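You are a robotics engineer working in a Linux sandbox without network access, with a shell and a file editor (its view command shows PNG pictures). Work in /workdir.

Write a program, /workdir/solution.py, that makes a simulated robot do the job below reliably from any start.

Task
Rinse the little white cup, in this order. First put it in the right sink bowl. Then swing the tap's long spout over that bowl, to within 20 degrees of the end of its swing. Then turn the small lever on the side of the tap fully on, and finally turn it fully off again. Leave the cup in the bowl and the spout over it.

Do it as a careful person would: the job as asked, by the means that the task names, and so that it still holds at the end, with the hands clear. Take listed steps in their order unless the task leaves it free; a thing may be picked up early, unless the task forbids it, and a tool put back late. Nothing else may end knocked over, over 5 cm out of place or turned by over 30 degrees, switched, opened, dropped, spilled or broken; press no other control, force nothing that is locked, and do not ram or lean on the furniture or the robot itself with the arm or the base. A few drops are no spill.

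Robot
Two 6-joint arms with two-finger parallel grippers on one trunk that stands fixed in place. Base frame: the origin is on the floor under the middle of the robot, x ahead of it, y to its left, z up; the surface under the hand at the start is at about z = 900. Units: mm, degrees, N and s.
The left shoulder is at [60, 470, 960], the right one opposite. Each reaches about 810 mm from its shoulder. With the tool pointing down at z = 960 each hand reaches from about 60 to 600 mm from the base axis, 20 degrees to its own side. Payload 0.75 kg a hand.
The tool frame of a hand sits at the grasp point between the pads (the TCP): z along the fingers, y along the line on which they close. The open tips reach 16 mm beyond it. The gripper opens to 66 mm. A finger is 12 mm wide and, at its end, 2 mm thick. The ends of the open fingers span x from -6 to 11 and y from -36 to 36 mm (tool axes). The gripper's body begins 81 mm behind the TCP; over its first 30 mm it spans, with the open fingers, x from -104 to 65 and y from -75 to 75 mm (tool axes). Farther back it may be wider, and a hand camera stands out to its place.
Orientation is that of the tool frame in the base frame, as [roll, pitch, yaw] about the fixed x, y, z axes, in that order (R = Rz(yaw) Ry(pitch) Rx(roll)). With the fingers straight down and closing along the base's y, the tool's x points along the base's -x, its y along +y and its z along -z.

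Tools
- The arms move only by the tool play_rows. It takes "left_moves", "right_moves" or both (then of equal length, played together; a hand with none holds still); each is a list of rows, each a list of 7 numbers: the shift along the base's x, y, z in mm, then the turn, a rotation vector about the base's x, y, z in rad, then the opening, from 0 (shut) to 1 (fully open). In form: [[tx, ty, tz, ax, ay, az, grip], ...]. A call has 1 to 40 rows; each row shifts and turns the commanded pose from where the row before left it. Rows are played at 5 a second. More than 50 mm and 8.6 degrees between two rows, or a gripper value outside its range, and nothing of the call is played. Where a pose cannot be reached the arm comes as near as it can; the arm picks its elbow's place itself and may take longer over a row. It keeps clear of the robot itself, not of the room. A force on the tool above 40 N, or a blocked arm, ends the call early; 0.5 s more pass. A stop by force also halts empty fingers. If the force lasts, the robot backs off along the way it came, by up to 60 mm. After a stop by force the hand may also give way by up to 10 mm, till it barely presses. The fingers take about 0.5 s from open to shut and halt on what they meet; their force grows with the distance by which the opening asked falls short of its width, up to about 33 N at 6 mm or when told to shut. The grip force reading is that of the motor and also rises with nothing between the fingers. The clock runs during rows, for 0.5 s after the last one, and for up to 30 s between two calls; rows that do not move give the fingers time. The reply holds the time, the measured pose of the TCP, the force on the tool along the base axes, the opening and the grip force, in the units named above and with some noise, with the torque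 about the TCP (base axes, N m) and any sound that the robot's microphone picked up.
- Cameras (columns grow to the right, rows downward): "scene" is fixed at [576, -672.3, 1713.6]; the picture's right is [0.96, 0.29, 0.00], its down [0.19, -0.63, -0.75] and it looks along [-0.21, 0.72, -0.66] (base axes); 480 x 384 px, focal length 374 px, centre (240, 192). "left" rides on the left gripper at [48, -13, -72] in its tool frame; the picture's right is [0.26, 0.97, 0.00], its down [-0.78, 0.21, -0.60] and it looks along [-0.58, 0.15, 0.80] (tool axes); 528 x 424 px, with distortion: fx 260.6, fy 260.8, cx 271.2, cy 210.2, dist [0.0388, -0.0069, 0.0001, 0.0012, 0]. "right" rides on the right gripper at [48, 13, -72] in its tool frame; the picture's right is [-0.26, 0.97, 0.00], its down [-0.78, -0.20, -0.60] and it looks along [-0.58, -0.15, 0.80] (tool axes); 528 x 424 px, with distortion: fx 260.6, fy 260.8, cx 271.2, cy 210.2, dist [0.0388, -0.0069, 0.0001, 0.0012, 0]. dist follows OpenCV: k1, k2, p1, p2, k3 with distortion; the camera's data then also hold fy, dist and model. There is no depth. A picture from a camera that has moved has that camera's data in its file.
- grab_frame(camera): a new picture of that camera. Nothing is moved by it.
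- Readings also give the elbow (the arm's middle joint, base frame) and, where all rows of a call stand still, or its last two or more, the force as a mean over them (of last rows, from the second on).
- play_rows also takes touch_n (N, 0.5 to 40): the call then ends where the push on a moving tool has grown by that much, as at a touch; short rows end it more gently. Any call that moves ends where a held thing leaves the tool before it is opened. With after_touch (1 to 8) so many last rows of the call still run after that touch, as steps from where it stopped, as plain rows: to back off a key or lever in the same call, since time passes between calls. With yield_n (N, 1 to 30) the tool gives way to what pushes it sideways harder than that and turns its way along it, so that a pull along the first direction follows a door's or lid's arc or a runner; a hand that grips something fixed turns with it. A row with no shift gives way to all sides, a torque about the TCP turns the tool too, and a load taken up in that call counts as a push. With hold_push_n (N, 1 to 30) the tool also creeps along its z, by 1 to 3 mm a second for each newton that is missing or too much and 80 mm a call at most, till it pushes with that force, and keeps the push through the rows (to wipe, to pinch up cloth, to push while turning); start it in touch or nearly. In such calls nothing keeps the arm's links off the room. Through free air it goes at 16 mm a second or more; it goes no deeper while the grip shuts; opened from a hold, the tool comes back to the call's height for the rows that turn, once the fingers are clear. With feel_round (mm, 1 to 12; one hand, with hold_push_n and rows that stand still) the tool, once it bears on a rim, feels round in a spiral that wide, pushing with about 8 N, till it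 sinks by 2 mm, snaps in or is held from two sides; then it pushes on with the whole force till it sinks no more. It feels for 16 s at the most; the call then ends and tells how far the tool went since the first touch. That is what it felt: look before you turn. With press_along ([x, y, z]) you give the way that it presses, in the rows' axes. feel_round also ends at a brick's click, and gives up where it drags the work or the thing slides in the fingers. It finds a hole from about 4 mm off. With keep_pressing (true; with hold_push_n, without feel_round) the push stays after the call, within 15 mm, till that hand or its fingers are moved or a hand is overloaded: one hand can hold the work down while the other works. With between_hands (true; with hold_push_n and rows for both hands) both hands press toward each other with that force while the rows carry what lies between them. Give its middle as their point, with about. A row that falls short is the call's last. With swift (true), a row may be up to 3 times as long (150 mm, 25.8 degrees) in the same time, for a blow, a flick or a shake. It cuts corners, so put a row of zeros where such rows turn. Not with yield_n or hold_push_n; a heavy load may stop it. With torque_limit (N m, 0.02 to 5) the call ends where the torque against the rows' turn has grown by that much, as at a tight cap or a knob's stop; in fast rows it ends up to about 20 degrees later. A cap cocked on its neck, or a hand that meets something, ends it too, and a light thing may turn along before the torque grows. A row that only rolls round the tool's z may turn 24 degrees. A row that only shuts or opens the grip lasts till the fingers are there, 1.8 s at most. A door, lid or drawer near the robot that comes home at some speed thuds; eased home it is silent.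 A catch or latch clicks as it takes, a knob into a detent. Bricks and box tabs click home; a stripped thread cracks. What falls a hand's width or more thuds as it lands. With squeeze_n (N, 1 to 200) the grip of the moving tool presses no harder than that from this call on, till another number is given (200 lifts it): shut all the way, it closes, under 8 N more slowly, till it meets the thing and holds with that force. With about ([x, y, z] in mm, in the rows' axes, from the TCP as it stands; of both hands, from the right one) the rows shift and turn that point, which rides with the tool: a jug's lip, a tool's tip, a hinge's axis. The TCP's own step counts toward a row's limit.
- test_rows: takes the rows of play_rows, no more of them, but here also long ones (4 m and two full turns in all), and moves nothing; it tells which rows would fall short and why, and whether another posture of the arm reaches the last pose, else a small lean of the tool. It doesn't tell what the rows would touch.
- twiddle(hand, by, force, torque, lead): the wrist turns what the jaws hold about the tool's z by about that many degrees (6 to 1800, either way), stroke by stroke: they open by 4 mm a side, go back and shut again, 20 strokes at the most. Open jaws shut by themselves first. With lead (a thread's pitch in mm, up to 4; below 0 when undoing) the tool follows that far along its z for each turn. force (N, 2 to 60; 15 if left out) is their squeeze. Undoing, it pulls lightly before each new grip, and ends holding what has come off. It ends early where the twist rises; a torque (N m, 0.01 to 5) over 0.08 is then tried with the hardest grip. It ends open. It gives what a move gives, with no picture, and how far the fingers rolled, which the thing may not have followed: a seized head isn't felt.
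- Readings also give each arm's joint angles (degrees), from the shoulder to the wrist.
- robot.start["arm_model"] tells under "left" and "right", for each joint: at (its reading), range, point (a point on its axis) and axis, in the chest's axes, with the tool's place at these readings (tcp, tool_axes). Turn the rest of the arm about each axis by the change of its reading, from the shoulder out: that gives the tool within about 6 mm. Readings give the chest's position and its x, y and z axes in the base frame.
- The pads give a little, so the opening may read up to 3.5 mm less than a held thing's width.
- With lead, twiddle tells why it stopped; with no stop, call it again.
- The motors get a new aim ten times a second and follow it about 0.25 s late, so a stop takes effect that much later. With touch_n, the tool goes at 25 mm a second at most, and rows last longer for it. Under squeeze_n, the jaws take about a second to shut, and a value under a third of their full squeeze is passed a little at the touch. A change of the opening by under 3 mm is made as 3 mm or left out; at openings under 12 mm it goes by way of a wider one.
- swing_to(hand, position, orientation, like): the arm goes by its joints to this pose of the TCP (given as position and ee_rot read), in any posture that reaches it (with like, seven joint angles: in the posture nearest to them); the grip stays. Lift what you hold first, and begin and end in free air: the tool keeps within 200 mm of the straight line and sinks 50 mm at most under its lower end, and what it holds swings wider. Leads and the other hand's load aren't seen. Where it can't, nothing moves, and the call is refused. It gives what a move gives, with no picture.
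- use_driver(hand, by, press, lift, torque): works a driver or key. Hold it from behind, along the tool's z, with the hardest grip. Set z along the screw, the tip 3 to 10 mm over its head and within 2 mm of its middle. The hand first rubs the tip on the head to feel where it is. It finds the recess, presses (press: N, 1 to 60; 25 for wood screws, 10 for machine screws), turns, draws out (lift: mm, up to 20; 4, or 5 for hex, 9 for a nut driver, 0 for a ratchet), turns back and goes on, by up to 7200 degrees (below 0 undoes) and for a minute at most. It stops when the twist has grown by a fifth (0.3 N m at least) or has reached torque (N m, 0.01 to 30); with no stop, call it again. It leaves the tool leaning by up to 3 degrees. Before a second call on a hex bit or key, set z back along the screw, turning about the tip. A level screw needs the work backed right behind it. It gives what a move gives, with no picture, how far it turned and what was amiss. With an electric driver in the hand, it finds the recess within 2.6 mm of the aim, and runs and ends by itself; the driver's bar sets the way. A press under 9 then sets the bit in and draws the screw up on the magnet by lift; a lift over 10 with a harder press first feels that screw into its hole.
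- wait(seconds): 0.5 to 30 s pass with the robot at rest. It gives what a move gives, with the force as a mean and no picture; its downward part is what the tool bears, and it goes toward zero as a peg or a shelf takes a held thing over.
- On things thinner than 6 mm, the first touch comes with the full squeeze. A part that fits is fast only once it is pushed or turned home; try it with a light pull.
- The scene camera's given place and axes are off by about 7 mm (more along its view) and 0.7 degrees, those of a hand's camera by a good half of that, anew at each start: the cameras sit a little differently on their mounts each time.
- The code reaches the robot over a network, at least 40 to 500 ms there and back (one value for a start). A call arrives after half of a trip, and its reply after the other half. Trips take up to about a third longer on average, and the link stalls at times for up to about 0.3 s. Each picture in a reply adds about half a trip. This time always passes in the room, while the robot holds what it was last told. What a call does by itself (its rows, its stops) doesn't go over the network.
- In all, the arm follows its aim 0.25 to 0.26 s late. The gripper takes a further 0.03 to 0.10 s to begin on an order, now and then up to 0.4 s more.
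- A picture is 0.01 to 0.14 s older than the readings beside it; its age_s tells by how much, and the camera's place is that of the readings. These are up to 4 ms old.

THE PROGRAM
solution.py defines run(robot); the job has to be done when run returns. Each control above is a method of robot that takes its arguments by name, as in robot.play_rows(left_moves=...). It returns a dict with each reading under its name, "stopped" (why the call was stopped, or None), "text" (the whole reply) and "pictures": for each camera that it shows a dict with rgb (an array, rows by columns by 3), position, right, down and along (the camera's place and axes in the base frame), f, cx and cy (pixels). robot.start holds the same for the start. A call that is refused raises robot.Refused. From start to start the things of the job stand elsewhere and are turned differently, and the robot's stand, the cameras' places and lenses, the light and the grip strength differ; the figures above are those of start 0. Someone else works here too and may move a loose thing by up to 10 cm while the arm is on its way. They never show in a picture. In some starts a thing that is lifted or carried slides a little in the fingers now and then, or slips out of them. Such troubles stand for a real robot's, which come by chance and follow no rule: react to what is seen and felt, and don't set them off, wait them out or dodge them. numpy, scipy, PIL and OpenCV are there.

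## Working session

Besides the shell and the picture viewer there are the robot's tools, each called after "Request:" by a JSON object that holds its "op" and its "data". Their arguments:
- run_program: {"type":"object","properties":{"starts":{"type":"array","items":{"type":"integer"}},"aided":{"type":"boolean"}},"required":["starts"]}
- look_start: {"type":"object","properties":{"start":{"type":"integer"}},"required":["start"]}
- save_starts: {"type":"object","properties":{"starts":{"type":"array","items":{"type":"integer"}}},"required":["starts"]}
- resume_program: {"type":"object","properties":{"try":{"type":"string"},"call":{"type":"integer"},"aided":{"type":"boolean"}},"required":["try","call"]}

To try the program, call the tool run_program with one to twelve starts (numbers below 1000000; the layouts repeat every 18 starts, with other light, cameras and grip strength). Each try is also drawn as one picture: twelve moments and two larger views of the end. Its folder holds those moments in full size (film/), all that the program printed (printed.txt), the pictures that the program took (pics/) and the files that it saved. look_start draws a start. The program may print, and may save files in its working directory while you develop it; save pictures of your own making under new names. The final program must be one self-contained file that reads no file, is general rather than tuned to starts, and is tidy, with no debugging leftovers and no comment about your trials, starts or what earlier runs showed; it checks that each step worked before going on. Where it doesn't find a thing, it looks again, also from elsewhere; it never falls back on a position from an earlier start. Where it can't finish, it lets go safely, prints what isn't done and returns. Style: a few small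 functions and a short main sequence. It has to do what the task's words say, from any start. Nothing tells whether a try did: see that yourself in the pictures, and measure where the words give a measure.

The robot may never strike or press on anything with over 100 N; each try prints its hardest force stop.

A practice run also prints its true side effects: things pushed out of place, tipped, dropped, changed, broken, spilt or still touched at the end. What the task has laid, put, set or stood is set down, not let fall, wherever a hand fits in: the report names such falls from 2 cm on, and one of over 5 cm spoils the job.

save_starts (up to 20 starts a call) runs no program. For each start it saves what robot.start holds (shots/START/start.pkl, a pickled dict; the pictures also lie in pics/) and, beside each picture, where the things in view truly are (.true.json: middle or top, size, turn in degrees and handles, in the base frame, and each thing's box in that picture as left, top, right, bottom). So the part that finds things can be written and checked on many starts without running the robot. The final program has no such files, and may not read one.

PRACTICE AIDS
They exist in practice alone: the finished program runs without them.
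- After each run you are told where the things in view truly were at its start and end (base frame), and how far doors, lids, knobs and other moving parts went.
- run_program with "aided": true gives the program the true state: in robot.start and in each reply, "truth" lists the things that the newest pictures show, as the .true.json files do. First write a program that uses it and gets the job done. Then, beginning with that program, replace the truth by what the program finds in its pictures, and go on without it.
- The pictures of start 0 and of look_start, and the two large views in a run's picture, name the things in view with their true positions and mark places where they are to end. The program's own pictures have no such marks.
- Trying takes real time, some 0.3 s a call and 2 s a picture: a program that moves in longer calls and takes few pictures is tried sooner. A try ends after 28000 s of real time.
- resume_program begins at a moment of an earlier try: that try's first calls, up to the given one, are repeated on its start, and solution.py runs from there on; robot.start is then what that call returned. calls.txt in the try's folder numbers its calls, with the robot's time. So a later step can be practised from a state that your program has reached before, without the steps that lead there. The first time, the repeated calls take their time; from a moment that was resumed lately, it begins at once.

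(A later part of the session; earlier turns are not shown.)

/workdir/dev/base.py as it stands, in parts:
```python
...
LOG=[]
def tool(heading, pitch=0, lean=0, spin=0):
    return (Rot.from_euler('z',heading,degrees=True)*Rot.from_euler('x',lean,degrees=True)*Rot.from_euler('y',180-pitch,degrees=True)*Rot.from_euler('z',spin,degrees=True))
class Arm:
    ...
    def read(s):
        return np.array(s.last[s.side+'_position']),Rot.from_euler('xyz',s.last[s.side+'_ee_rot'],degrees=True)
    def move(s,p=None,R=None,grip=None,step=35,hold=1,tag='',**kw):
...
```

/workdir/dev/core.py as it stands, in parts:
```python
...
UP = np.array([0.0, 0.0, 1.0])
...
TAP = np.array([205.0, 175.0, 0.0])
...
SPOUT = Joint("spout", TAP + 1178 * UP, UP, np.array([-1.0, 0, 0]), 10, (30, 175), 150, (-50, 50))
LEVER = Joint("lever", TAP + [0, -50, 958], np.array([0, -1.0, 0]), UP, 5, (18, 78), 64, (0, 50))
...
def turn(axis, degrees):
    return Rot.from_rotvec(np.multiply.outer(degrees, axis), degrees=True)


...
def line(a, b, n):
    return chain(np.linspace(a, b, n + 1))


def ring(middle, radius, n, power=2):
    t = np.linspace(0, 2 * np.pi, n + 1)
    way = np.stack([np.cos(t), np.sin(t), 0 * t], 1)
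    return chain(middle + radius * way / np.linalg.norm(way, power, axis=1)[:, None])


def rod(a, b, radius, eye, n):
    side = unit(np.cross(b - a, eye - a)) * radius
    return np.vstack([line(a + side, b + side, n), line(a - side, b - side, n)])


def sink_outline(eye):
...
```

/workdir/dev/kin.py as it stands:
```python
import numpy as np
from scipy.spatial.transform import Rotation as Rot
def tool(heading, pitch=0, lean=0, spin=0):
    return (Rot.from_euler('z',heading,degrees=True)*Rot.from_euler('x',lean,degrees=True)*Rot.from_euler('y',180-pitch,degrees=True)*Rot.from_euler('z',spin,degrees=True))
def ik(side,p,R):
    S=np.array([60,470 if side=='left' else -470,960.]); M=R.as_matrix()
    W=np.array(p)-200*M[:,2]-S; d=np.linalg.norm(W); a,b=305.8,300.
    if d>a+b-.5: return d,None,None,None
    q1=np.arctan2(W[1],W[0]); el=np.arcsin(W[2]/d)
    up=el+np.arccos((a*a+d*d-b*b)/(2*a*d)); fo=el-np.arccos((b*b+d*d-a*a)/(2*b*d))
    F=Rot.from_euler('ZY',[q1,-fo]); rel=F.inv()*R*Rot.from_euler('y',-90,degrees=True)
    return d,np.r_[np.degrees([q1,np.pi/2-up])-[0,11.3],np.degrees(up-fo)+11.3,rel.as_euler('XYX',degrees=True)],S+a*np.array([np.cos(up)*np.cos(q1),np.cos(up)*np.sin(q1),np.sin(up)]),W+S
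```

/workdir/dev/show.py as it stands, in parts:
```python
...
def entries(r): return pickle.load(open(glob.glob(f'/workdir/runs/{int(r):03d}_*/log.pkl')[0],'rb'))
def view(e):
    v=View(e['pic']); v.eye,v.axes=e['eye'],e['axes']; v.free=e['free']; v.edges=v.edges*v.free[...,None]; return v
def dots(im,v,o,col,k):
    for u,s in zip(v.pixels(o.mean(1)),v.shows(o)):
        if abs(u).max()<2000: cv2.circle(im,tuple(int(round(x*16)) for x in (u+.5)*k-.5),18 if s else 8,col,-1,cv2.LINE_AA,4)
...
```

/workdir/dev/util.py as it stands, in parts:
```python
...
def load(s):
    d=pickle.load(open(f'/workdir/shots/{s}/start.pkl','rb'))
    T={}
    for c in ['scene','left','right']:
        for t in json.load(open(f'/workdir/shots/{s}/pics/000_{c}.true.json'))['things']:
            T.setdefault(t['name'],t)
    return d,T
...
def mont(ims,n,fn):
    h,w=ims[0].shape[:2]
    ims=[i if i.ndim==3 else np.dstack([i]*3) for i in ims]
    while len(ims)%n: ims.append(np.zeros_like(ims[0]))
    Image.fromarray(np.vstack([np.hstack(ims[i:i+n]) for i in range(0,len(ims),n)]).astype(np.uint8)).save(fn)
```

```bash
cd /workdir; dev/p; cd dev; python3 show.py 4:right
```

```text
== /workdir/runs/004_start2
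 #1 pic scene TRUE cup[-71. -230. 927.]t0 TRUE sp-10.0 TRUE lv0.0 TRUE gl[26. -335. 943.]
sink [487. 56.1 -0.] R[-0. -0. -0.8] q 0.65 dt 0.85
 #2 r t3.5 at[-128.8 -292. 1147.9] lag[1.2 -2. -2.1] 0 F[-11 -11 -14] w65.9 g0 J[64 0 109 7] 
mount right [-6.1 -0.2 5.9] q 0.68
locate #4 right [1.9 -2.5 1.5] R[-1.9 1.3 2.9] q 0.63 
fit_cup #4 ([-69.2 -227.7 951.] [-0.01 -0.02 1.] 0.72) dt 0.07
hand scan (array([-69.2, -227.7, 951.]), np.float64(0.7186751365661621))
plan 30 41.510719637250425 [-3.6 0.9 793.] [80. -16. 150.]
 #5 r t7.8 at[-3.8 -0.2 1016.9] lag[-0.2 -1. -6.1] 1 F[-12 -16 -4] w65.9 g0 J[25 1 69 -31] 
mount right [-4.2 -1.2 6.3] q 0.60
locate #7 right [-7.8 -12.5 2.3] R[-2.6 0.8 2.6] q 0.63 
 #8 r t11.5 at[-127.2 -287.3 1140.3] lag[2.8 2.7 -9.7] 1 F[14 12 9] w65.9 g0 J[66 0 106 10] 
fit_cup #9 ([-71.2 -231.3 951.9] [0.01 -0.01 1.] 0.64) dt 0.06
 #10 r t14.1 at[-108.6 -188.3 1003.8] lag[-2.4 -1.8 3.7] 1 F[-4 -6 2] w40.1 g0 J[84 -35 78 66] 
 #11 r t15.0 at[-107.8 -186.7 998.] lag[-3.9 -1.8 1.6] 1 F[-5 -8 1] w40.1 g0 J[84 -35 78 66] 
 #12 r t16.0 at[-107.5 -186.6 997.8] lag[-5.1 -1.8 -0.7] 1 F[-8 -14 -3] w40.1 g0 J[84 -35 78 66] 
 #13 r t17.0 at[-105.6 -186.1 998.4] lag[-4.5 -1.3 -2.4] 1 F[-9 -13 -3] w40.1 g0 J[83 -35 78 66] 
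fit_cup #14 ([-70.8 -226.7 951.5] [0.02 -0.01 1.] 0.67) dt 0.08
 #15 r t18.1 at[-93.3 -188.1 977.] lag[-2.5 1.1 2.2] 1 F[1 3 5] w40.1 g0 J[85 -36 74 67] 
 #16 r t19.1 at[-90.8 -189.7 975.1] lag[-2.6 0.5 2.6] 0 F[0 2 6] w40.1 g0 J[85 -36 73 67] 
 #17 r t20.7 at[-73. -197.8 942.7] lag[-2.3 0.9 1.2] 0 F[1 2 5] w40.1 g0 J[88 -37 68 68] 
 #18 r t21.6 at[-71. -199.3 940.8] lag[-2.4 0.3 0.6] 0 F[-2 -1 4] w40.1 g0 J[88 -37 67 68] 
fit_cup #19 ([-72.7 -227.8 952.2] [-0.01 -0. 1.] 0.53) dt 0.08
 #20 r t23.4 at[-70.4 -199.5 940.2] lag[-1.8 0.1 -0.] 0 F[0 4 6] w5.5 g33 J[88 -37 67 68] TRUE cup[-71. -227. 929.]t6
 #21 r t25.0 at[-72.1 -203.6 968.5] lag[-1.8 -4.1 -21.7] 3 F[2 1 -9] w5.5 g33 J[84 -36 74 63] TRUE cup[-74. -232. 958.]t9
fit_cup #22 ([-71.1 -232.5 989.4] [-0.5 0.55 0.67] 0.59) dt 0.07
plan 30 27.315088571728445 [-48.2 -18.5 805.5] [-29.3 18.1 -177.]
 #24 r t27.3 at[-40. -97.9 983.5] lag[8.2 -79.4 -12.] 54 F[-7 -10 -2] w5.5 g33 J[15 -32 102 49] right hand out of reach, approached as far as the arm can: row 5 (row 5: the arm is stretched; short by 6.0 mm and 3.0 degre
 #25 r t29.5 at[-43.5 -101.8 872.3] lag[4.7 -83.3 -33.2] 55 F[18 27 -3] w5.5 g33 J[44 -31 82 61] TRUE cup[-39. -119. 861.]t9
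fit_cup #26 ([-41.6 -132.2 891.1] [-0.45 0.57 0.69] 0.69) dt 0.07
held [[-5.28, -34.82, -6.22], [0.04, 0.32, -0.95]] [[-5.67, -34.04, -8.82], [0.05, 0.31, -0.95]]
 #27 r t31.4 at[-42. -99.7 827.1] lag[6.2 -81.2 -8.4] 54 F[2 4 3] w5.5 g33 J[50 -32 74 66] TRUE cup[-37. -117. 815.]t6
 #28 pic right TRUE cup[-37. -117. 814.]t6
fit_cup #28 ([-39.4 -135. 844.1] [-0.37 0.69 0.62] 0.60) dt 0.07
held [[-5.49, -38.68, -4.11], [-0.03, 0.48, -0.87]] [[-5.67, -34.04, -8.82], [0.05, 0.31, -0.95]]
 #29 r t32.8 at[-42.9 -101. 809.8] lag[5.3 -82.5 -10.7] 54 F[-13 -20 4] w5.5 g33 J[50 -32 73 67] TRUE cup[-37. -118. 798.]t7
 #30 r t33.8 at[-42.5 -100.1 804.1] lag[5.7 -81.6 -11.4] 54 F[-13 -20 4] w5.1 g33 J[49 -33 73 67] TRUE cup[-36. -118. 792.]t6
 #31 r t34.7 at[-41.4 -98.4 803.] lag[6.8 -79.9 -7.5] 53 F[0 3 4] w5.1 g33 J[49 -33 72 68] TRUE cup[-35. -116. 790.]t5
 #32 r t35.7 at[-41.6 -98.5 798.1] lag[6.6 -80. -7.4] 53 F[2 3 4] w5.1 g33 J[50 -33 72 68] TRUE cup[-35. -116. 786.]t5
 #33 r t36.7 at[-42.2 -97.7 794.5] lag[6. -79.2 -6.] 54 F[3 7 6] w5.1 g32 J[50 -33 71 68] TRUE cup[-36. -115. 782.]t5
 #34 r t37.6 at[-42.6 -96.7 793.2] lag[5.6 -78.2 -2.3] 54 F[-11 -15 8] w5.1 g33 J[50 -33 71 68] TRUE cup[-36. -114. 781.]t5
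fit_cup #35 ([-40. -131.8 810.2] [-0.38 0.67 0.64] 0.61) dt 0.08
held [[-5.29, -38.49, -4.31], [-0.03, 0.46, -0.89]] [[-5.67, -34.04, -8.82], [0.05, 0.31, -0.95]]
 #37 r t39.5 at[-43.2 -97.1 788.3] lag[5. -78.6 -7.2] 54 F[1 3 5] w30.2 g0 J[50 -33 70 69] TRUE cup[-36. -113. 778.]t0
 #38 r t42.7 at[-44.7 -108.1 1011.2] lag[7.2 -79.2 -27.5] 54 F[-10 -15 -1] w30.2 g0 J[18 -32 103 48] right hand out of reach, approached as far as the arm can: row 13 (row 13: the arm is stretched; short by 16.0 mm and 0
 #39 r t44.2 at[-44.7 -107.6 1014.7] lag[7.2 -78.7 -24.] 54 F[-5 -9 0] w65.9 g0 J[15 -32 104 47] 
locate #40 right [-0.6 -6.9 -2.1] R[-1.7 1.5 1.7] q 0.43 
 #41 r t47.6 at[-117.1 -370. 1122.3] lag[12.9 -80. -27.7] 53 F[9 9 7] w65.9 g0 J[108 -23 61 -23] 
mount left [-0.5 0.4 3.6] q 0.59
locate #43 left [-9.8 -4.6 4.7] R[-2.8 -1.1 3.9] q 0.70 
angle spout [44] (-10.50 0.66)
 #45 l t51.9 at[5.1 276.2 1181.7] lag[-0.8 0.2 0.5] 1 F[3 3 7] w65.9 g0 J[107 90 63 -12] 
locate #46 left [-13.4 11.2 8.9] R[-3.3 2.2 5.5] q 0.68 
angle spout [46] (-8.00 0.55)
 #47 l t54.6 at[55. 203.5 1172.] lag[-2.5 1.1 -6.] 1 F[-17 4 -3] w65.9 g0 J[95 95 52 -16] 
 #48 l t55.5 at[58.2 201.5 1178.5] lag[-1.8 0.3 -5.6] 1 F[-16 3 -6] w65.9 g0 J[94 94 52 -15] 
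 #50 l t59.2 at[58.8 201.1 1179.6] lag[-1.2 -0.1 -4.5] 1 F[-15 3 0] w23.0 g13 J[93 94 52 -15] 
 #51 l t62.8 at[103.6 69.7 1179.] lag[0.9 4.4 1.] 1 F[-17 11 0] w21.9 g13 J[71 90 36 -7] TRUE sp49.7
 #53 l t64.7 at[104.1 66.2 1172.6] lag[1.4 0.9 -5.4] 1 F[-4 3 2] w65.9 g0 J[71 90 36 -7] 
 #54 l t66.6 at[12.6 201.2 1166.3] lag[8. -2.6 -13.9] 2 F[18 -5 2] w65.9 g0 J[106 97 49 -18] TRUE sp18.8
locate #55 left [-9.4 16.2 9.1] R[-3.6 2.7 4.7] q 0.55 
angle spout [55] (-11.50 0.41)
angle spout [56] (18.50 0.56)
 #57 l t69.5 at[14.9 152.3 1072.6] lag[1.2 0.4 -1.2] 0 F[4 -1 7] w65.9 g0 J[113 69 -34 118] 
locate #58 left [-11.4 18. 5.2] R[-4.4 0.9 5.5] q 0.60 
 #59 l t71.4 at[87.3 141.5 1044.6] lag[-2.9 0.4 -8.5] 1 F[-15 9 0] w65.9 g0 J[98 71 -26 113] 
locate #60 left [-13.8 20.4 8.9] R[-4.4 0.3 5.3] q 0.53 
angle lever [61] (0.00 0.56)
angle lever [60] (9.50 0.37)
 #62 l t73.2 at[148.7 131.2 1020.4] lag[-2.7 0.2 -12.4] 1 F[-17 8 2] w46.2 g0 J[83 76 -22 107] 
 #63 l t74.2 at[151.7 129.6 1028.1] lag[-2.5 -1.2 -17.1] 1 F[-14 8 0] w43.1 g0 J[81 81 -21 102] 
 #64 l t75.1 at[152.6 131.4 1026.9] lag[-1.3 -0.9 -22.9] 2 F[-10 6 -2] w43.1 g0 J[81 82 -21 100] 
 #65 l t76.1 at[152.4 132.1 1025.9] lag[-0.3 0.1 -29.8] 3 F[-8 4 -4] w43.1 g0 J[81 85 -21 97] 
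 #66 l t77.8 at[190.8 126. 1008.3] lag[-3.6 1. -12.8] 1 F[-18 9 4] w43.1 g0 J[71 85 -19 96] 
 #67 l t78.8 at[195.3 123.4 1021.4] lag[-2.8 -0.6 -12.6] 1 F[-19 10 2] w43.1 g0 J[68 94 -19 87] 
 #69 l t82.3 at[195.4 122.6 1021.8] lag[-2.7 -1.4 -12.2] 1 F[-10 4 3] w7.8 g26 J[67 94 -19 86] TRUE lv0.1
 #70 l t85.5 at[154. 123.7 1000.] lag[3.2 -1.3 8.1] 1 F[20 -12 8] w9.7 g17 J[83 64 -24 119] TRUE lv50.0
 #73 l t87.2 at[151.4 124.8 989.7] lag[0.7 -0.2 -2.2] 0 F[2 -1 4] w43.5 g0 J[83 65 -24 118] 
 #74 l t88.4 at[106.4 134.3 983.5] lag[2.7 2.7 -19.5] 2 F[18 -11 -3] w43.5 g0 J[95 62 -27 123] 
 #75 l t89.8 at[92. 142.3 1028.4] lag[1.8 1.2 -24.7] 2 F[16 -11 -4] w65.5 g0 J[97 73 -26 112] 
locate #76 left [-18.3 23.1 18.7] R[-6.7 2.5 3.8] q 0.41 
angle lever [77] (50.50 0.65)
angle lever [76] (47.00 0.33)
 #78 l t91.6 at[114.1 132.8 1000.5] lag[-1.1 1.8 -12.8] 1 F[-14 11 2] w44.1 g0 J[92 63 -30 121] 
 #79 l t92.5 at[115.8 131.2 1003.9] lag[-0.4 1.9 -22.1] 2 F[-10 6 -3] w44.1 g0 J[90 66 -30 117] 
 #80 l t93.5 at[115. 130.8 1001.9] lag[-0.5 1.6 -33.5] 3 F[-4 4 -8] w44.1 g0 J[90 69 -29 114] 
 #81 l t94.5 at[115. 130.3 1010.3] lag[-0.6 0.9 -36.4] 3 F[1 -1 -8] w44.1 g0 J[90 71 -28 111] 
 #82 l t96.4 at[154.5 122.5 1000.3] lag[-3.7 -2.5 -1.3] 1 F[-16 8 5] w44.1 g0 J[80 66 -27 116] 
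 #83 l t97.4 at[156.6 122.2 999.5] lag[-5.2 -5.3 -3.4] 1 F[-19 9 5] w44.1 g0 J[80 67 -26 115] 
 #84 l t98.4 at[156.8 122. 999.3] lag[-6.6 -8.3 -5.7] 1 F[-14 4 7] w44.1 g0 J[80 67 -26 115] 
 #85 l t99.3 at[156.9 121.5 998.7] lag[-7.9 -11.8 -8.6] 1 F[-10 0 5] w44.1 g0 J[80 67 -25 115] 
 #87 l t102.6 at[159.6 125.7 1000.6] lag[-5.2 -7.6 -6.7] 2 F[-2 -4 6] w8.9 g17 J[80 66 -25 117] TRUE lv49.5
 #88 l t105.6 at[201.5 123. 1010.2] lag[0. 0. 0.] 0 F[6 -4 1] w4.6 g28 J[65 85 -22 95] stopped in row 13 (left hand): the force on the tool passed its limit at 40 N (the readings are from after the stop); the commanded p
 #91 l t107.4 at[196.5 112.5 1010.5] lag[-5.1 -10.5 0.3] 2 F[8 -10 0] w42.9 g0 J[65 84 -22 96] 
 #92 l t108.6 at[149.1 119.5 1011.3] lag[0. -0.5 -13.1] 2 F[19 -12 -5] w43.5 g0 J[80 74 -25 106] 
 #93 l t109.9 at[92.9 139.6 1043.9] lag[2.7 -1.5 -9.1] 1 F[16 -10 -4] w65.5 g0 J[95 69 -29 114] 
locate #94 left [-14.9 20.7 20.4] R[-4.9 3. 5.] q 0.37 
angle lever [95] (0.00 0.58)
angle lever [94] (48.00 0.38)
```

View /workdir/dev/a.png

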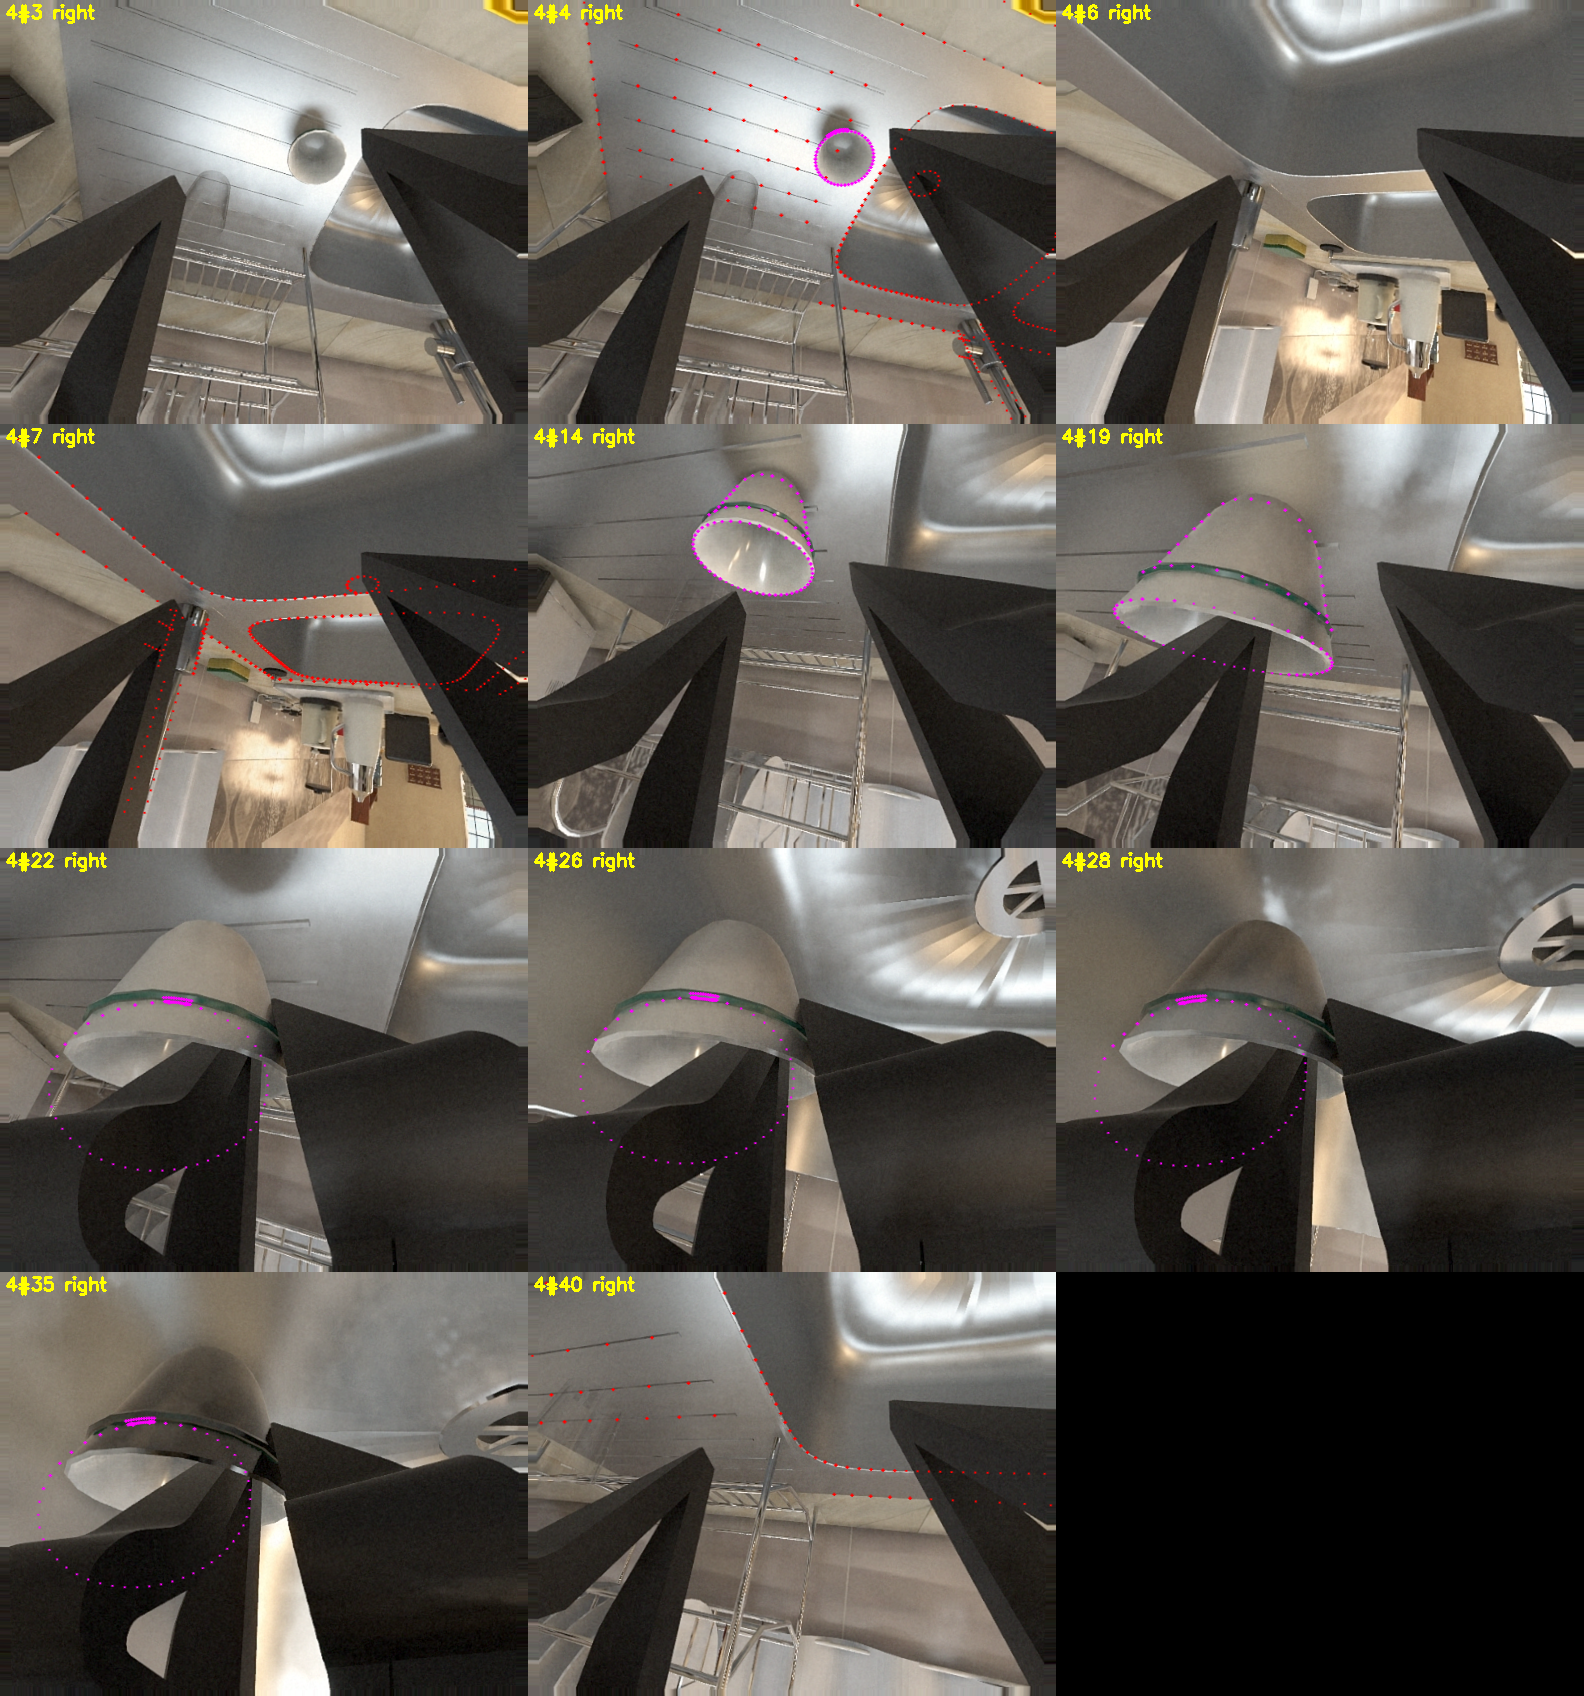

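```bash
cd /workdir; W=900 dev/p | grep -E '#(24|88) ' | cut -c90-; cd dev; python3 show.py 4:46,49,52,55,60,68,71,76,94
```

```text
02 49] right hand out of reach, approached as far as the arm can: row 5 (row 5: the arm is stretched; short by 6.0 mm and 3.0 degrees) TRUE cup[-38. -117. 969.]t6
opped in row 13 (left hand): the force on the tool passed its limit at 40 N (the readings are from after the stop); the commanded pose is now the measured one TRUE lv-0.0
```

View /workdir/dev/a.png

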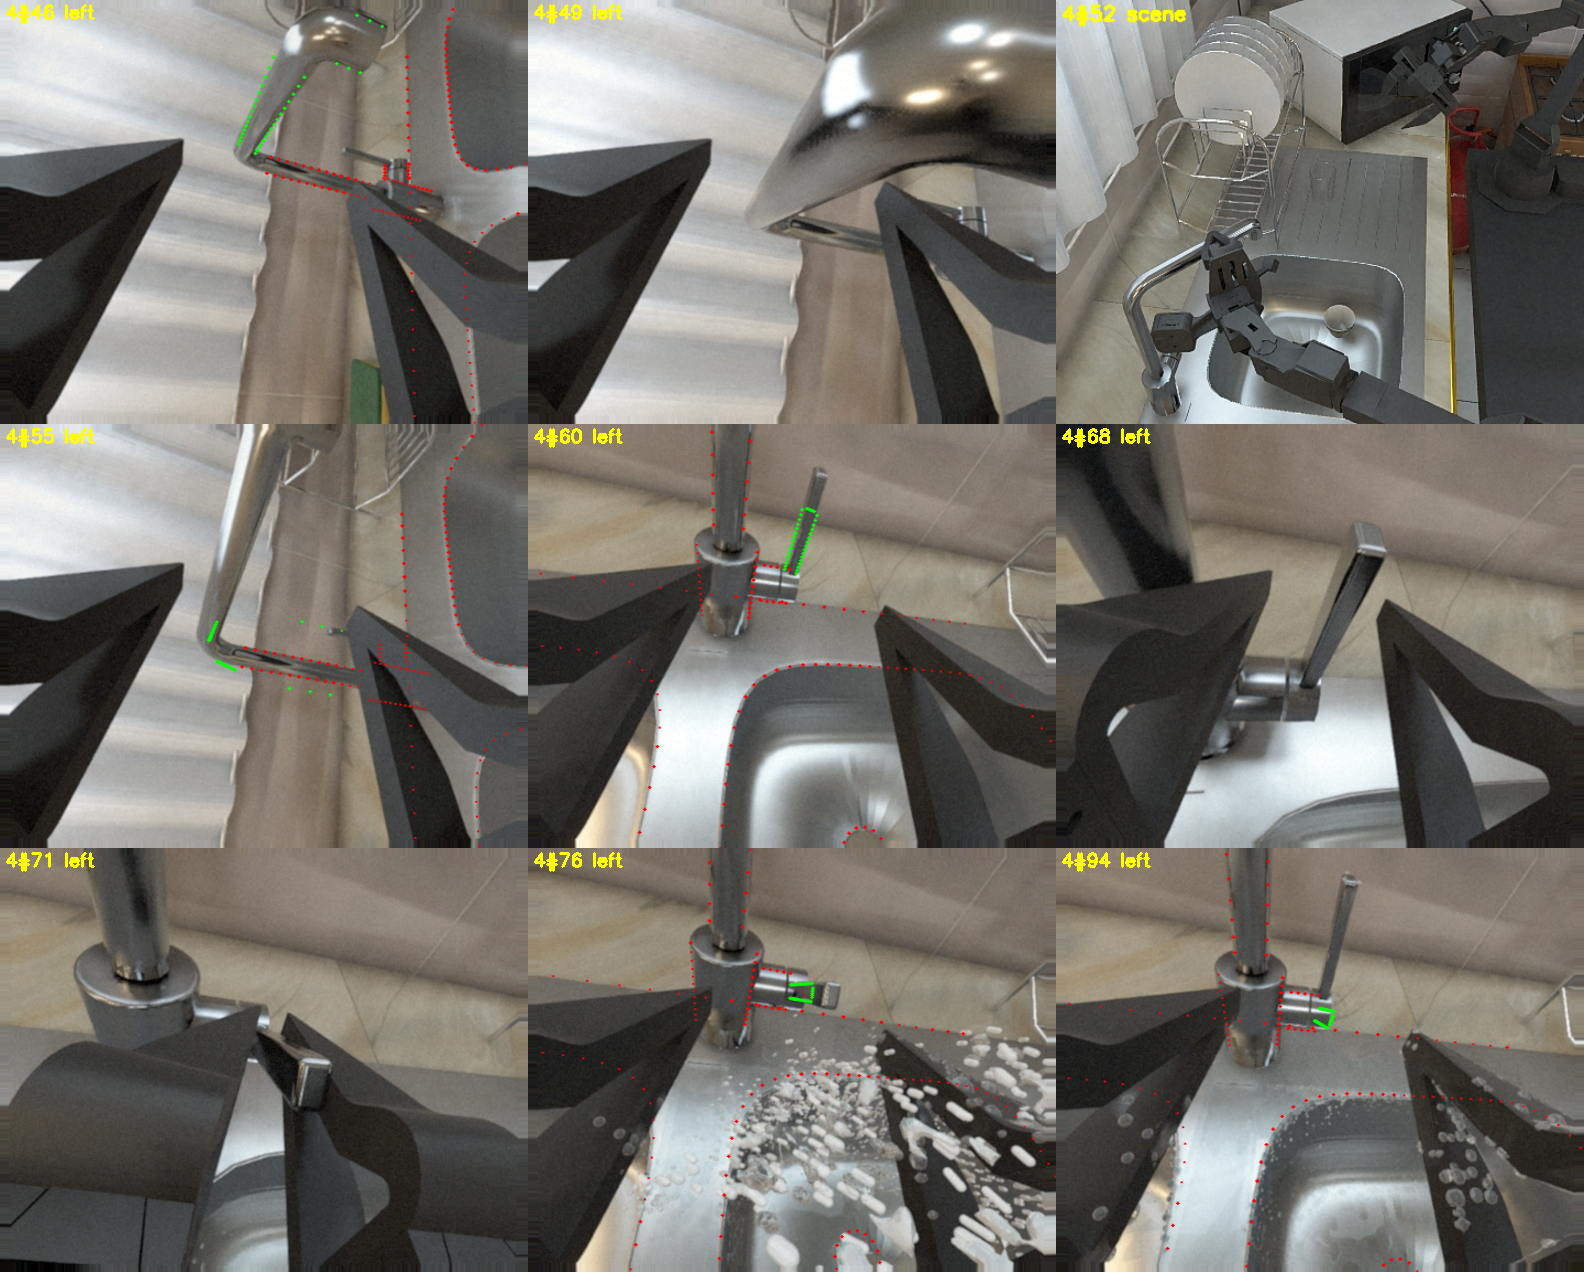

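```bash
cd /workdir; cat dev/base.py - > solution.py <<'E'
def main(robot):
    R=Arm(robot,'right'); L=Arm(robot,'left'); out=[]
    rng=np.random.default_rng(1)
    def mv(A,p,Rr=None,**k):
        A.move(p,Rr,**k); out.append((A.side,A.p,A.R,A.last[A.side+'_joint angles'],A.last[A.side+'_contact_force'],A.read(),A.last['stopped']))
    Arm.say=lambda s,t:None
    mv(R,[330,-200,1150],tool(30,0)); mv(R,[420,-20,1060],tool(70,30,-16))
    for i in range(16): mv(R,np.array([430,0,1050])+rng.uniform(-1,1,3)*(35 if i%2 else 8))
    mv(R,[330,-200,1150],tool(30,0))
    mv(L,[450,330,1060],tool(-55,88,0,-90)); mv(L,[560,140,1030],tool(-60,88,0,-90))
    for i in range(16): mv(L,np.array([560,130,1030])+rng.uniform(-1,1,3)*np.array([30,30,15])*(1 if i%2 else .3))
    LOG[:]=out
E
```

```text
(no output)
```

Request:
{"op": "run_program", "data": {"starts": [1,13,5], "aided": true}}

```text
start 1: the program ran to its end; ended at 52 s after 37 calls; force stops 0; side effects: none; picture: runs/005_start1/film.png
truly, at the start (base frame, mm): kahawa cup middle [372.0, -159.0, 927.0], turned -75.0 degrees; sink right top [540.0, 55.0, 754.0], turned -90.0 degrees; sink swivel spout middle [680.0, 241.0, 1136.0], turned to -10.0 degrees (shut -50.0, open 50.0); sink tap lever middle [745.0, 181.0, 969.0], turned to 0.0 degrees (shut 0.0, open 50.0); microwave door middle [429.0, -595.0, 1021.0], turned to 0.0 degrees (shut 0.0, open 100.0); microwave power middle [281.0, -721.0, 1040.0], turned to 100.0 degrees (shut 0.0, open 100.0); tea glass middle [390.0, -312.0, 943.0], turned -90.0 degrees; microwave timer middle [281.0, -721.0, 965.0], turned to 0.0 degrees (shut 0.0, open 180.0); microwave middle [507.0, -723.0, 1017.0], turned -134.0 degrees; sandwich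 maker plug middle [290.0, 783.0, 921.0], turned 142.0 degrees; white plate middle [738.0, -375.0, 1168.0], turned 0.0 degrees
truly, at the end (base frame, mm): kahawa cup middle [372.0, -159.0, 927.0], turned -75.0 degrees; sink right top [540.0, 55.0, 754.0], turned -90.0 degrees; sink swivel spout middle [680.0, 241.0, 1136.0], turned to -10.0 degrees (shut -50.0, open 50.0); sink tap lever middle [745.0, 181.0, 969.0], turned to 0.0 degrees (shut 0.0, open 50.0); tea glass middle [390.0, -312.0, 943.0], turned -90.0 degrees; white plate middle [738.0, -239.0, 1168.0], turned 0.0 degrees; white plate middle [738.0, -273.0, 1168.0], turned 0.0 degrees; white plate middle [738.0, -307.0, 1168.0], turned 0.0 degrees; dish rack middle [736.0, -290.0, 1054.0], turned -90.0 degrees; microwave door middle [429.0, -595.0, 1021.0], turned to 0.0 degrees (shut 0.0, open 100.0); white plate middle [738.0, -341.0, 1168.0], turned 0.0 degrees; white plate middle [738.0, -375.0, 1168.0], turned 0.0 degrees
truly, parts that move: sink swivel spout turns from -50 (shut) to 50 (open) degrees: -10 at the start, -10 to -10 on the way, -10 at the end; sink tap lever turns from 0 (shut) to 50 (open) degrees: 0 at the start, 0 to 0 on the way, 0 at the end; microwave door turns from 0 (shut) to 100 (open) degrees: 0 at the start, 0 to 0 on the way, 0 at the end; microwave power turns from 0 (shut) to 100 (open) degrees: 100 at the start, 100 to 100 on the way, 100 at the end; microwave timer turns from 0 (shut) to 180 (open) degrees: 0 at the start, 0 to 0 on the way, 0 at the end

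start 13: the program ran to its end; ended at 55 s after 37 calls; force stops 0; side effects: none; picture: runs/005_start13/film.png
truly, at the start (base frame, mm): kahawa cup middle [488.0, -137.0, 927.0], turned -125.0 degrees; sink right top [540.0, 105.0, 754.0], turned -90.0 degrees; sink swivel spout middle [680.0, 291.0, 1136.0], turned to -10.0 degrees (shut -50.0, open 50.0); sink tap lever middle [745.0, 231.0, 969.0], turned to 0.0 degrees (shut 0.0, open 50.0); microwave door middle [429.0, -545.0, 1021.0], turned to 0.0 degrees (shut 0.0, open 100.0); microwave power middle [281.0, -671.0, 1040.0], turned to 100.0 degrees (shut 0.0, open 100.0); microwave timer middle [281.0, -671.0, 965.0], turned to 0.0 degrees (shut 0.0, open 180.0); microwave middle [507.0, -673.0, 1017.0], turned -134.0 degrees; tea glass middle [577.0, -230.0, 943.0], turned -90.0 degrees; sandwich maker plug middle [290.0, 833.0, 921.0], turned 142.0 degrees
truly, at the end (base frame, mm): kahawa cup middle [488.0, -137.0, 927.0], turned -125.0 degrees; sink right top [540.0, 105.0, 754.0], turned -90.0 degrees; sink swivel spout middle [680.0, 291.0, 1136.0], turned to -10.0 degrees (shut -50.0, open 50.0); sink tap lever middle [745.0, 231.0, 969.0], turned to 0.0 degrees (shut 0.0, open 50.0); tea glass middle [577.0, -230.0, 943.0], turned -90.0 degrees; microwave door middle [429.0, -545.0, 1021.0], turned to 0.0 degrees (shut 0.0, open 100.0); white plate middle [738.0, -189.0, 1168.0], turned 0.0 degrees; white plate middle [738.0, -223.0, 1168.0], turned 0.0 degrees; dish rack middle [736.0, -240.0, 1054.0], turned -90.0 degrees; white plate middle [738.0, -257.0, 1168.0], turned 0.0 degrees; white plate middle [738.0, -291.0, 1168.0], turned 0.0 degrees; white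 plate middle [738.0, -325.0, 1168.0], turned 0.0 degrees
truly, parts that move: sink swivel spout turns from -50 (shut) to 50 (open) degrees: -10 at the start, -10 to -10 on the way, -10 at the end; sink tap lever turns from 0 (shut) to 50 (open) degrees: 0 at the start, 0 to 0 on the way, 0 at the end; microwave door turns from 0 (shut) to 100 (open) degrees: 0 at the start, 0 to 0 on the way, 0 at the end; microwave power turns from 0 (shut) to 100 (open) degrees: 100 at the start, 100 to 100 on the way, 100 at the end; microwave timer turns from 0 (shut) to 180 (open) degrees: 0 at the start, 0 to 0 on the way, 0 at the end

start 5: the program ran to its end; ended at 48 s after 37 calls; force stops 0; side effects: none; picture: runs/005_start5/film.png
truly, at the start (base frame, mm): kahawa cup middle [451.0, -182.0, 927.0], turned -49.0 degrees; sink right top [540.0, 55.0, 754.0], turned -90.0 degrees; sink swivel spout middle [680.0, 241.0, 1136.0], turned to -10.0 degrees (shut -50.0, open 50.0); sink tap lever middle [745.0, 181.0, 969.0], turned to 0.0 degrees (shut 0.0, open 50.0); microwave door middle [429.0, -595.0, 1021.0], turned to 0.0 degrees (shut 0.0, open 100.0); tea glass middle [390.0, -407.0, 943.0], turned -90.0 degrees; microwave timer middle [281.0, -721.0, 965.0], turned to 0.0 degrees (shut 0.0, open 180.0); microwave middle [507.0, -723.0, 1017.0], turned -134.0 degrees; sandwich maker plug middle [290.0, 783.0, 921.0], turned 142.0 degrees; flask stopper middle [578.0, 815.0, 1142.0], turned -30.0 degrees; white plate middle [738.0, -375.0, 1168.0], turned 0.0 degrees
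truly, at the end (base frame, mm): kahawa cup middle [451.0, -182.0, 927.0], turned -49.0 degrees; sink right top [540.0, 55.0, 754.0], turned -90.0 degrees; sink swivel spout middle [680.0, 241.0, 1136.0], turned to -10.0 degrees (shut -50.0, open 50.0); sink tap lever middle [745.0, 181.0, 969.0], turned to 0.0 degrees (shut 0.0, open 50.0); tea glass middle [390.0, -407.0, 943.0], turned -90.0 degrees; white plate middle [738.0, -239.0, 1168.0], turned 0.0 degrees; white plate middle [738.0, -273.0, 1168.0], turned 0.0 degrees; white plate middle [738.0, -307.0, 1168.0], turned 0.0 degrees; dish rack middle [736.0, -290.0, 1054.0], turned -90.0 degrees; microwave door middle [429.0, -595.0, 1021.0], turned to 0.0 degrees (shut 0.0, open 100.0); white plate middle [738.0, -341.0, 1168.0], turned 0.0 degrees; white plate middle [738.0, -375.0, 1168.0], turned 0.0 degrees
truly, parts that move: sink swivel spout turns from -50 (shut) to 50 (open) degrees: -10 at the start, -10 to -10 on the way, -10 at the end; sink tap lever turns from 0 (shut) to 50 (open) degrees: 0 at the start, 0 to 0 on the way, 0 at the end; microwave door turns from 0 (shut) to 100 (open) degrees: 0 at the start, 0 to 0 on the way, 0 at the end; microwave timer turns from 0 (shut) to 180 (open) degrees: 0 at the start, 0 to 0 on the way, 0 at the end
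```

```bash
cd /workdir/dev; cat > t9.py <<'E'
from kin import *; import pickle,glob
np.set_printoptions(suppress=True,precision=1,linewidth=200,floatmode='fixed',sign=' ')
for k,f in enumerate(sorted(glob.glob('../runs/00[567]*/log.pkl'))):
    L=pickle.load(open(f,'rb')); prev=None; rows=[]
    for side,p,R,J,F,(rp,rR),st in L:
        qa=ik(side,p,R)[1]; qr=ik(side,rp,rR)[1]
        if prev and prev[0]==side:
            rows.append((side,qr-prev[1],qa-qr))
            if k==0 and side=='left': print(qr-prev[1],qa-qr,rp-p,np.array(F),st or '')
        prev=side,qr
    for s in('right','left'):
        d=np.array([r[1] for r in rows if r[0]==s]); e=np.array([r[2] for r in rows if r[0]==s])
        print(s,' '.join('[%.2f(%.2f) %.2f(%.2f)]'%(e[d[:,j]>.4,j].mean(),e[d[:,j]>.4,j].std(),e[d[:,j]<-.4,j].mean(),e[d[:,j]<-.4,j].std()) for j in range(6)))
E
python3 t9.py
```

```text
[-26.6  27.9 -32.7 -15.0 -17.9   2.9] [ 0.1  0.2 -1.2  0.5  0.7 -0.2] [-1.9  2.1 -7.0] [-15.4   7.3   1.5] 
[-0.9 -0.0  0.0 -0.8 -0.7  0.4] [ 0.1 -0.6 -0.1  0.3  0.9  0.2] [ 1.9  0.4 -8.8] [ 6.9 -1.1  0.0] 
[-1.7  3.4 -8.5  2.4 -4.1 -4.7] [ 0.1  0.2 -0.7  0.1  1.2  0.4] [-0.1  1.3 -5.3] [-17.0   8.4  -0.1] 
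[-0.0 -1.1  6.3 -3.0  1.8  4.2] [ 0.3 -2.1  0.4  0.0  1.6  0.7] [  4.8  -1.8 -23.4] [16.9 -8.8 -5.2] 
[ 4.8  0.3 -2.4  5.3  3.1 -3.8] [ 0.4  0.3 -1.0  0.3  1.5  0.2] [-1.6 -0.2 -7.1] [-16.0   4.4   3.2] 
[-4.6 -0.0  2.8 -5.7 -2.0  4.5] [-0.1 -1.9 -0.4  0.3  0.6  0.0] [  2.7   1.5 -24.0] [17.8 -5.4 -6.4] 
[ 4.0 -0.1  0.0  3.6  2.7 -1.7] [ 0.3 -0.2 -1.6  0.6  1.2 -0.4] [ -2.7   1.2 -14.8] [-5.6  0.0 -1.5] 
[-2.8 -1.0  1.3 -2.6 -1.8  1.2] [ 0.1 -1.8 -0.4  0.4  0.8  0.0] [  2.3   0.3 -22.3] [16.0 -5.5 -5.8] 
[-1.0  4.1 -9.4  2.1 -3.0 -3.7] [ 0.0  0.7 -2.0  0.7  0.7 -0.5] [-3.6  3.8 -7.0] [-17.4   8.9   1.4] 
[ 1.0 -2.1  6.6 -1.2  2.3  2.7] [ 0.3 -1.6 -1.0  0.5  1.0 -0.3] [ -0.1  -0.2 -25.5] [18.5 -9.0 -5.9] 
[ 0.0 -6.9  8.8 -2.0  1.1  2.6] [-0.1 -1.8 -0.5  0.4  0.9 -0.1] [  3.7   2.5 -22.8] [16.3 -7.1 -3.3] 
[ 0.9  4.2 -7.0  2.2  0.0 -2.3] [ 0.3  0.3 -1.6  0.9  0.7 -0.7] [-3.8  1.2 -8.3] [-15.8   5.1   1.7] 
[ 0.3  0.0  5.3 -2.4  2.4  4.0] [ 0.1 -2.1 -0.3  0.4  0.8 -0.2] [  2.5   0.5 -24.4] [16.2 -7.2 -6.6] 
[-1.8  0.9 -7.3  1.6 -4.1 -4.2] [ 0.0  0.2 -1.2  0.6  0.7 -0.4] [-1.3  2.8 -7.0] [-15.7   8.3   1.5] 
[-1.2 -0.8  6.0 -4.1  1.2  5.0] [-0.1 -1.8 -0.3  0.3  0.9  0.0] [  3.4   2.2 -23.2] [17.1 -8.4 -5.4] 
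[ 1.1  0.4 -4.5  3.3 -0.4 -3.8] [ 0.3  0.4 -1.6  0.8  0.5 -0.5] [-4.3  1.2 -6.9] [-16.3   7.5   2.4] 
[-2.7 -2.0  6.1 -5.1 -0.2  5.0] [ 0.1 -1.5 -0.5  0.5  0.7 -0.0] [  1.5   1.0 -19.8] [16.5 -6.4 -6.2] 
right [0.05(0.25) -0.22(0.11)] [0.61(0.30) -1.98(0.45)] [-0.86(0.57) -1.88(0.76)] [-0.21(0.14) -0.41(0.23)] [0.80(0.26) 0.18(0.15)] [0.34(0.30) -0.04(0.19)]
left [0.31(0.05) 0.04(0.08)] [0.36(0.19) -1.78(0.20)] [-0.38(0.36) -1.33(0.42)] [0.59(0.25) 0.38(0.15)] [1.13(0.31) 0.79(0.18)] [-0.02(0.26) -0.27(0.36)]
right [0.14(0.04) -0.14(0.09)] [0.35(0.13) -2.00(0.13)] [-0.42(0.41) -1.51(0.26)] [-0.13(0.17) -0.34(0.06)] [0.68(0.29) 0.16(0.20)] [0.29(0.10) -0.01(0.10)]
left [0.43(0.04) 0.19(0.10)] [0.53(0.13) -1.86(0.04)] [-0.32(0.09) -1.42(0.20)] [0.79(0.17) 0.59(0.28)] [1.26(0.06) 0.81(0.19)] [-0.28(0.33) -0.62(0.10)]
right [0.14(0.11) -0.21(0.23)] [0.20(0.34) -2.31(0.39)] [0.02(0.73) -1.17(0.62)] [-0.21(0.22) -0.35(0.15)] [0.40(0.39) -0.10(0.28)] [0.07(0.23) -0.17(0.24)]
left [0.41(0.11) 0.06(0.13)] [0.51(0.12) -1.75(0.32)] [-0.25(0.33) -1.47(0.22)] [0.75(0.23) 0.47(0.19)] [1.12(0.09) 0.69(0.13)] [-0.05(0.30) -0.52(0.29)]
```

```bash
cd /workdir/dev; cat > t10.py <<'E'
from show import *
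E={e['n']:e for e in entries(4)}
ims=[]
for n,(x,y) in ((60,(120,20)),(94,(120,20)),(46,(210,0)),(58,(150,0)),(44,(40,200)),(56,(40,180))):
    v=view(E[n]); k=2.4
    im=cv2.resize(v.rgb.astype('uint8'),None,fx=k,fy=k,interpolation=cv2.INTER_CUBIC)
    dots(im,v,sink_outline(v.eye),(255,0,0),k)
    dots(im,v,np.vstack([ring(TAP+993*UP,22,40),ring(TAP+903*UP,22,40)]),(255,255,0),k)
    P=LEVER.pivot
    dots(im,v,np.vstack([line(P+[0,-12,z],P+[0,12,z],8) for z in(80,90,100)]),(0,255,255),k)
    a=18.8 if n>54 else -10
    w=turn(UP,a).apply([-1,0,0]); P=SPOUT.pivot
    dots(im,v,np.vstack([rod(P+20*w,P+200*w,10,v.eye,18),rod(P+200*w-15*UP,P+200*w-45*UP,10,v.eye,6)]),(0,255,0),k)
    im=cv2.copyMakeBorder(im,0,300,0,0,0); ims.append(im[int(y*k):int(y*k)+520,int(x*k):int(x*k)+520])
mont(ims,3,'a.png')
E
python3 t10.py
```

```text
(no output)
```

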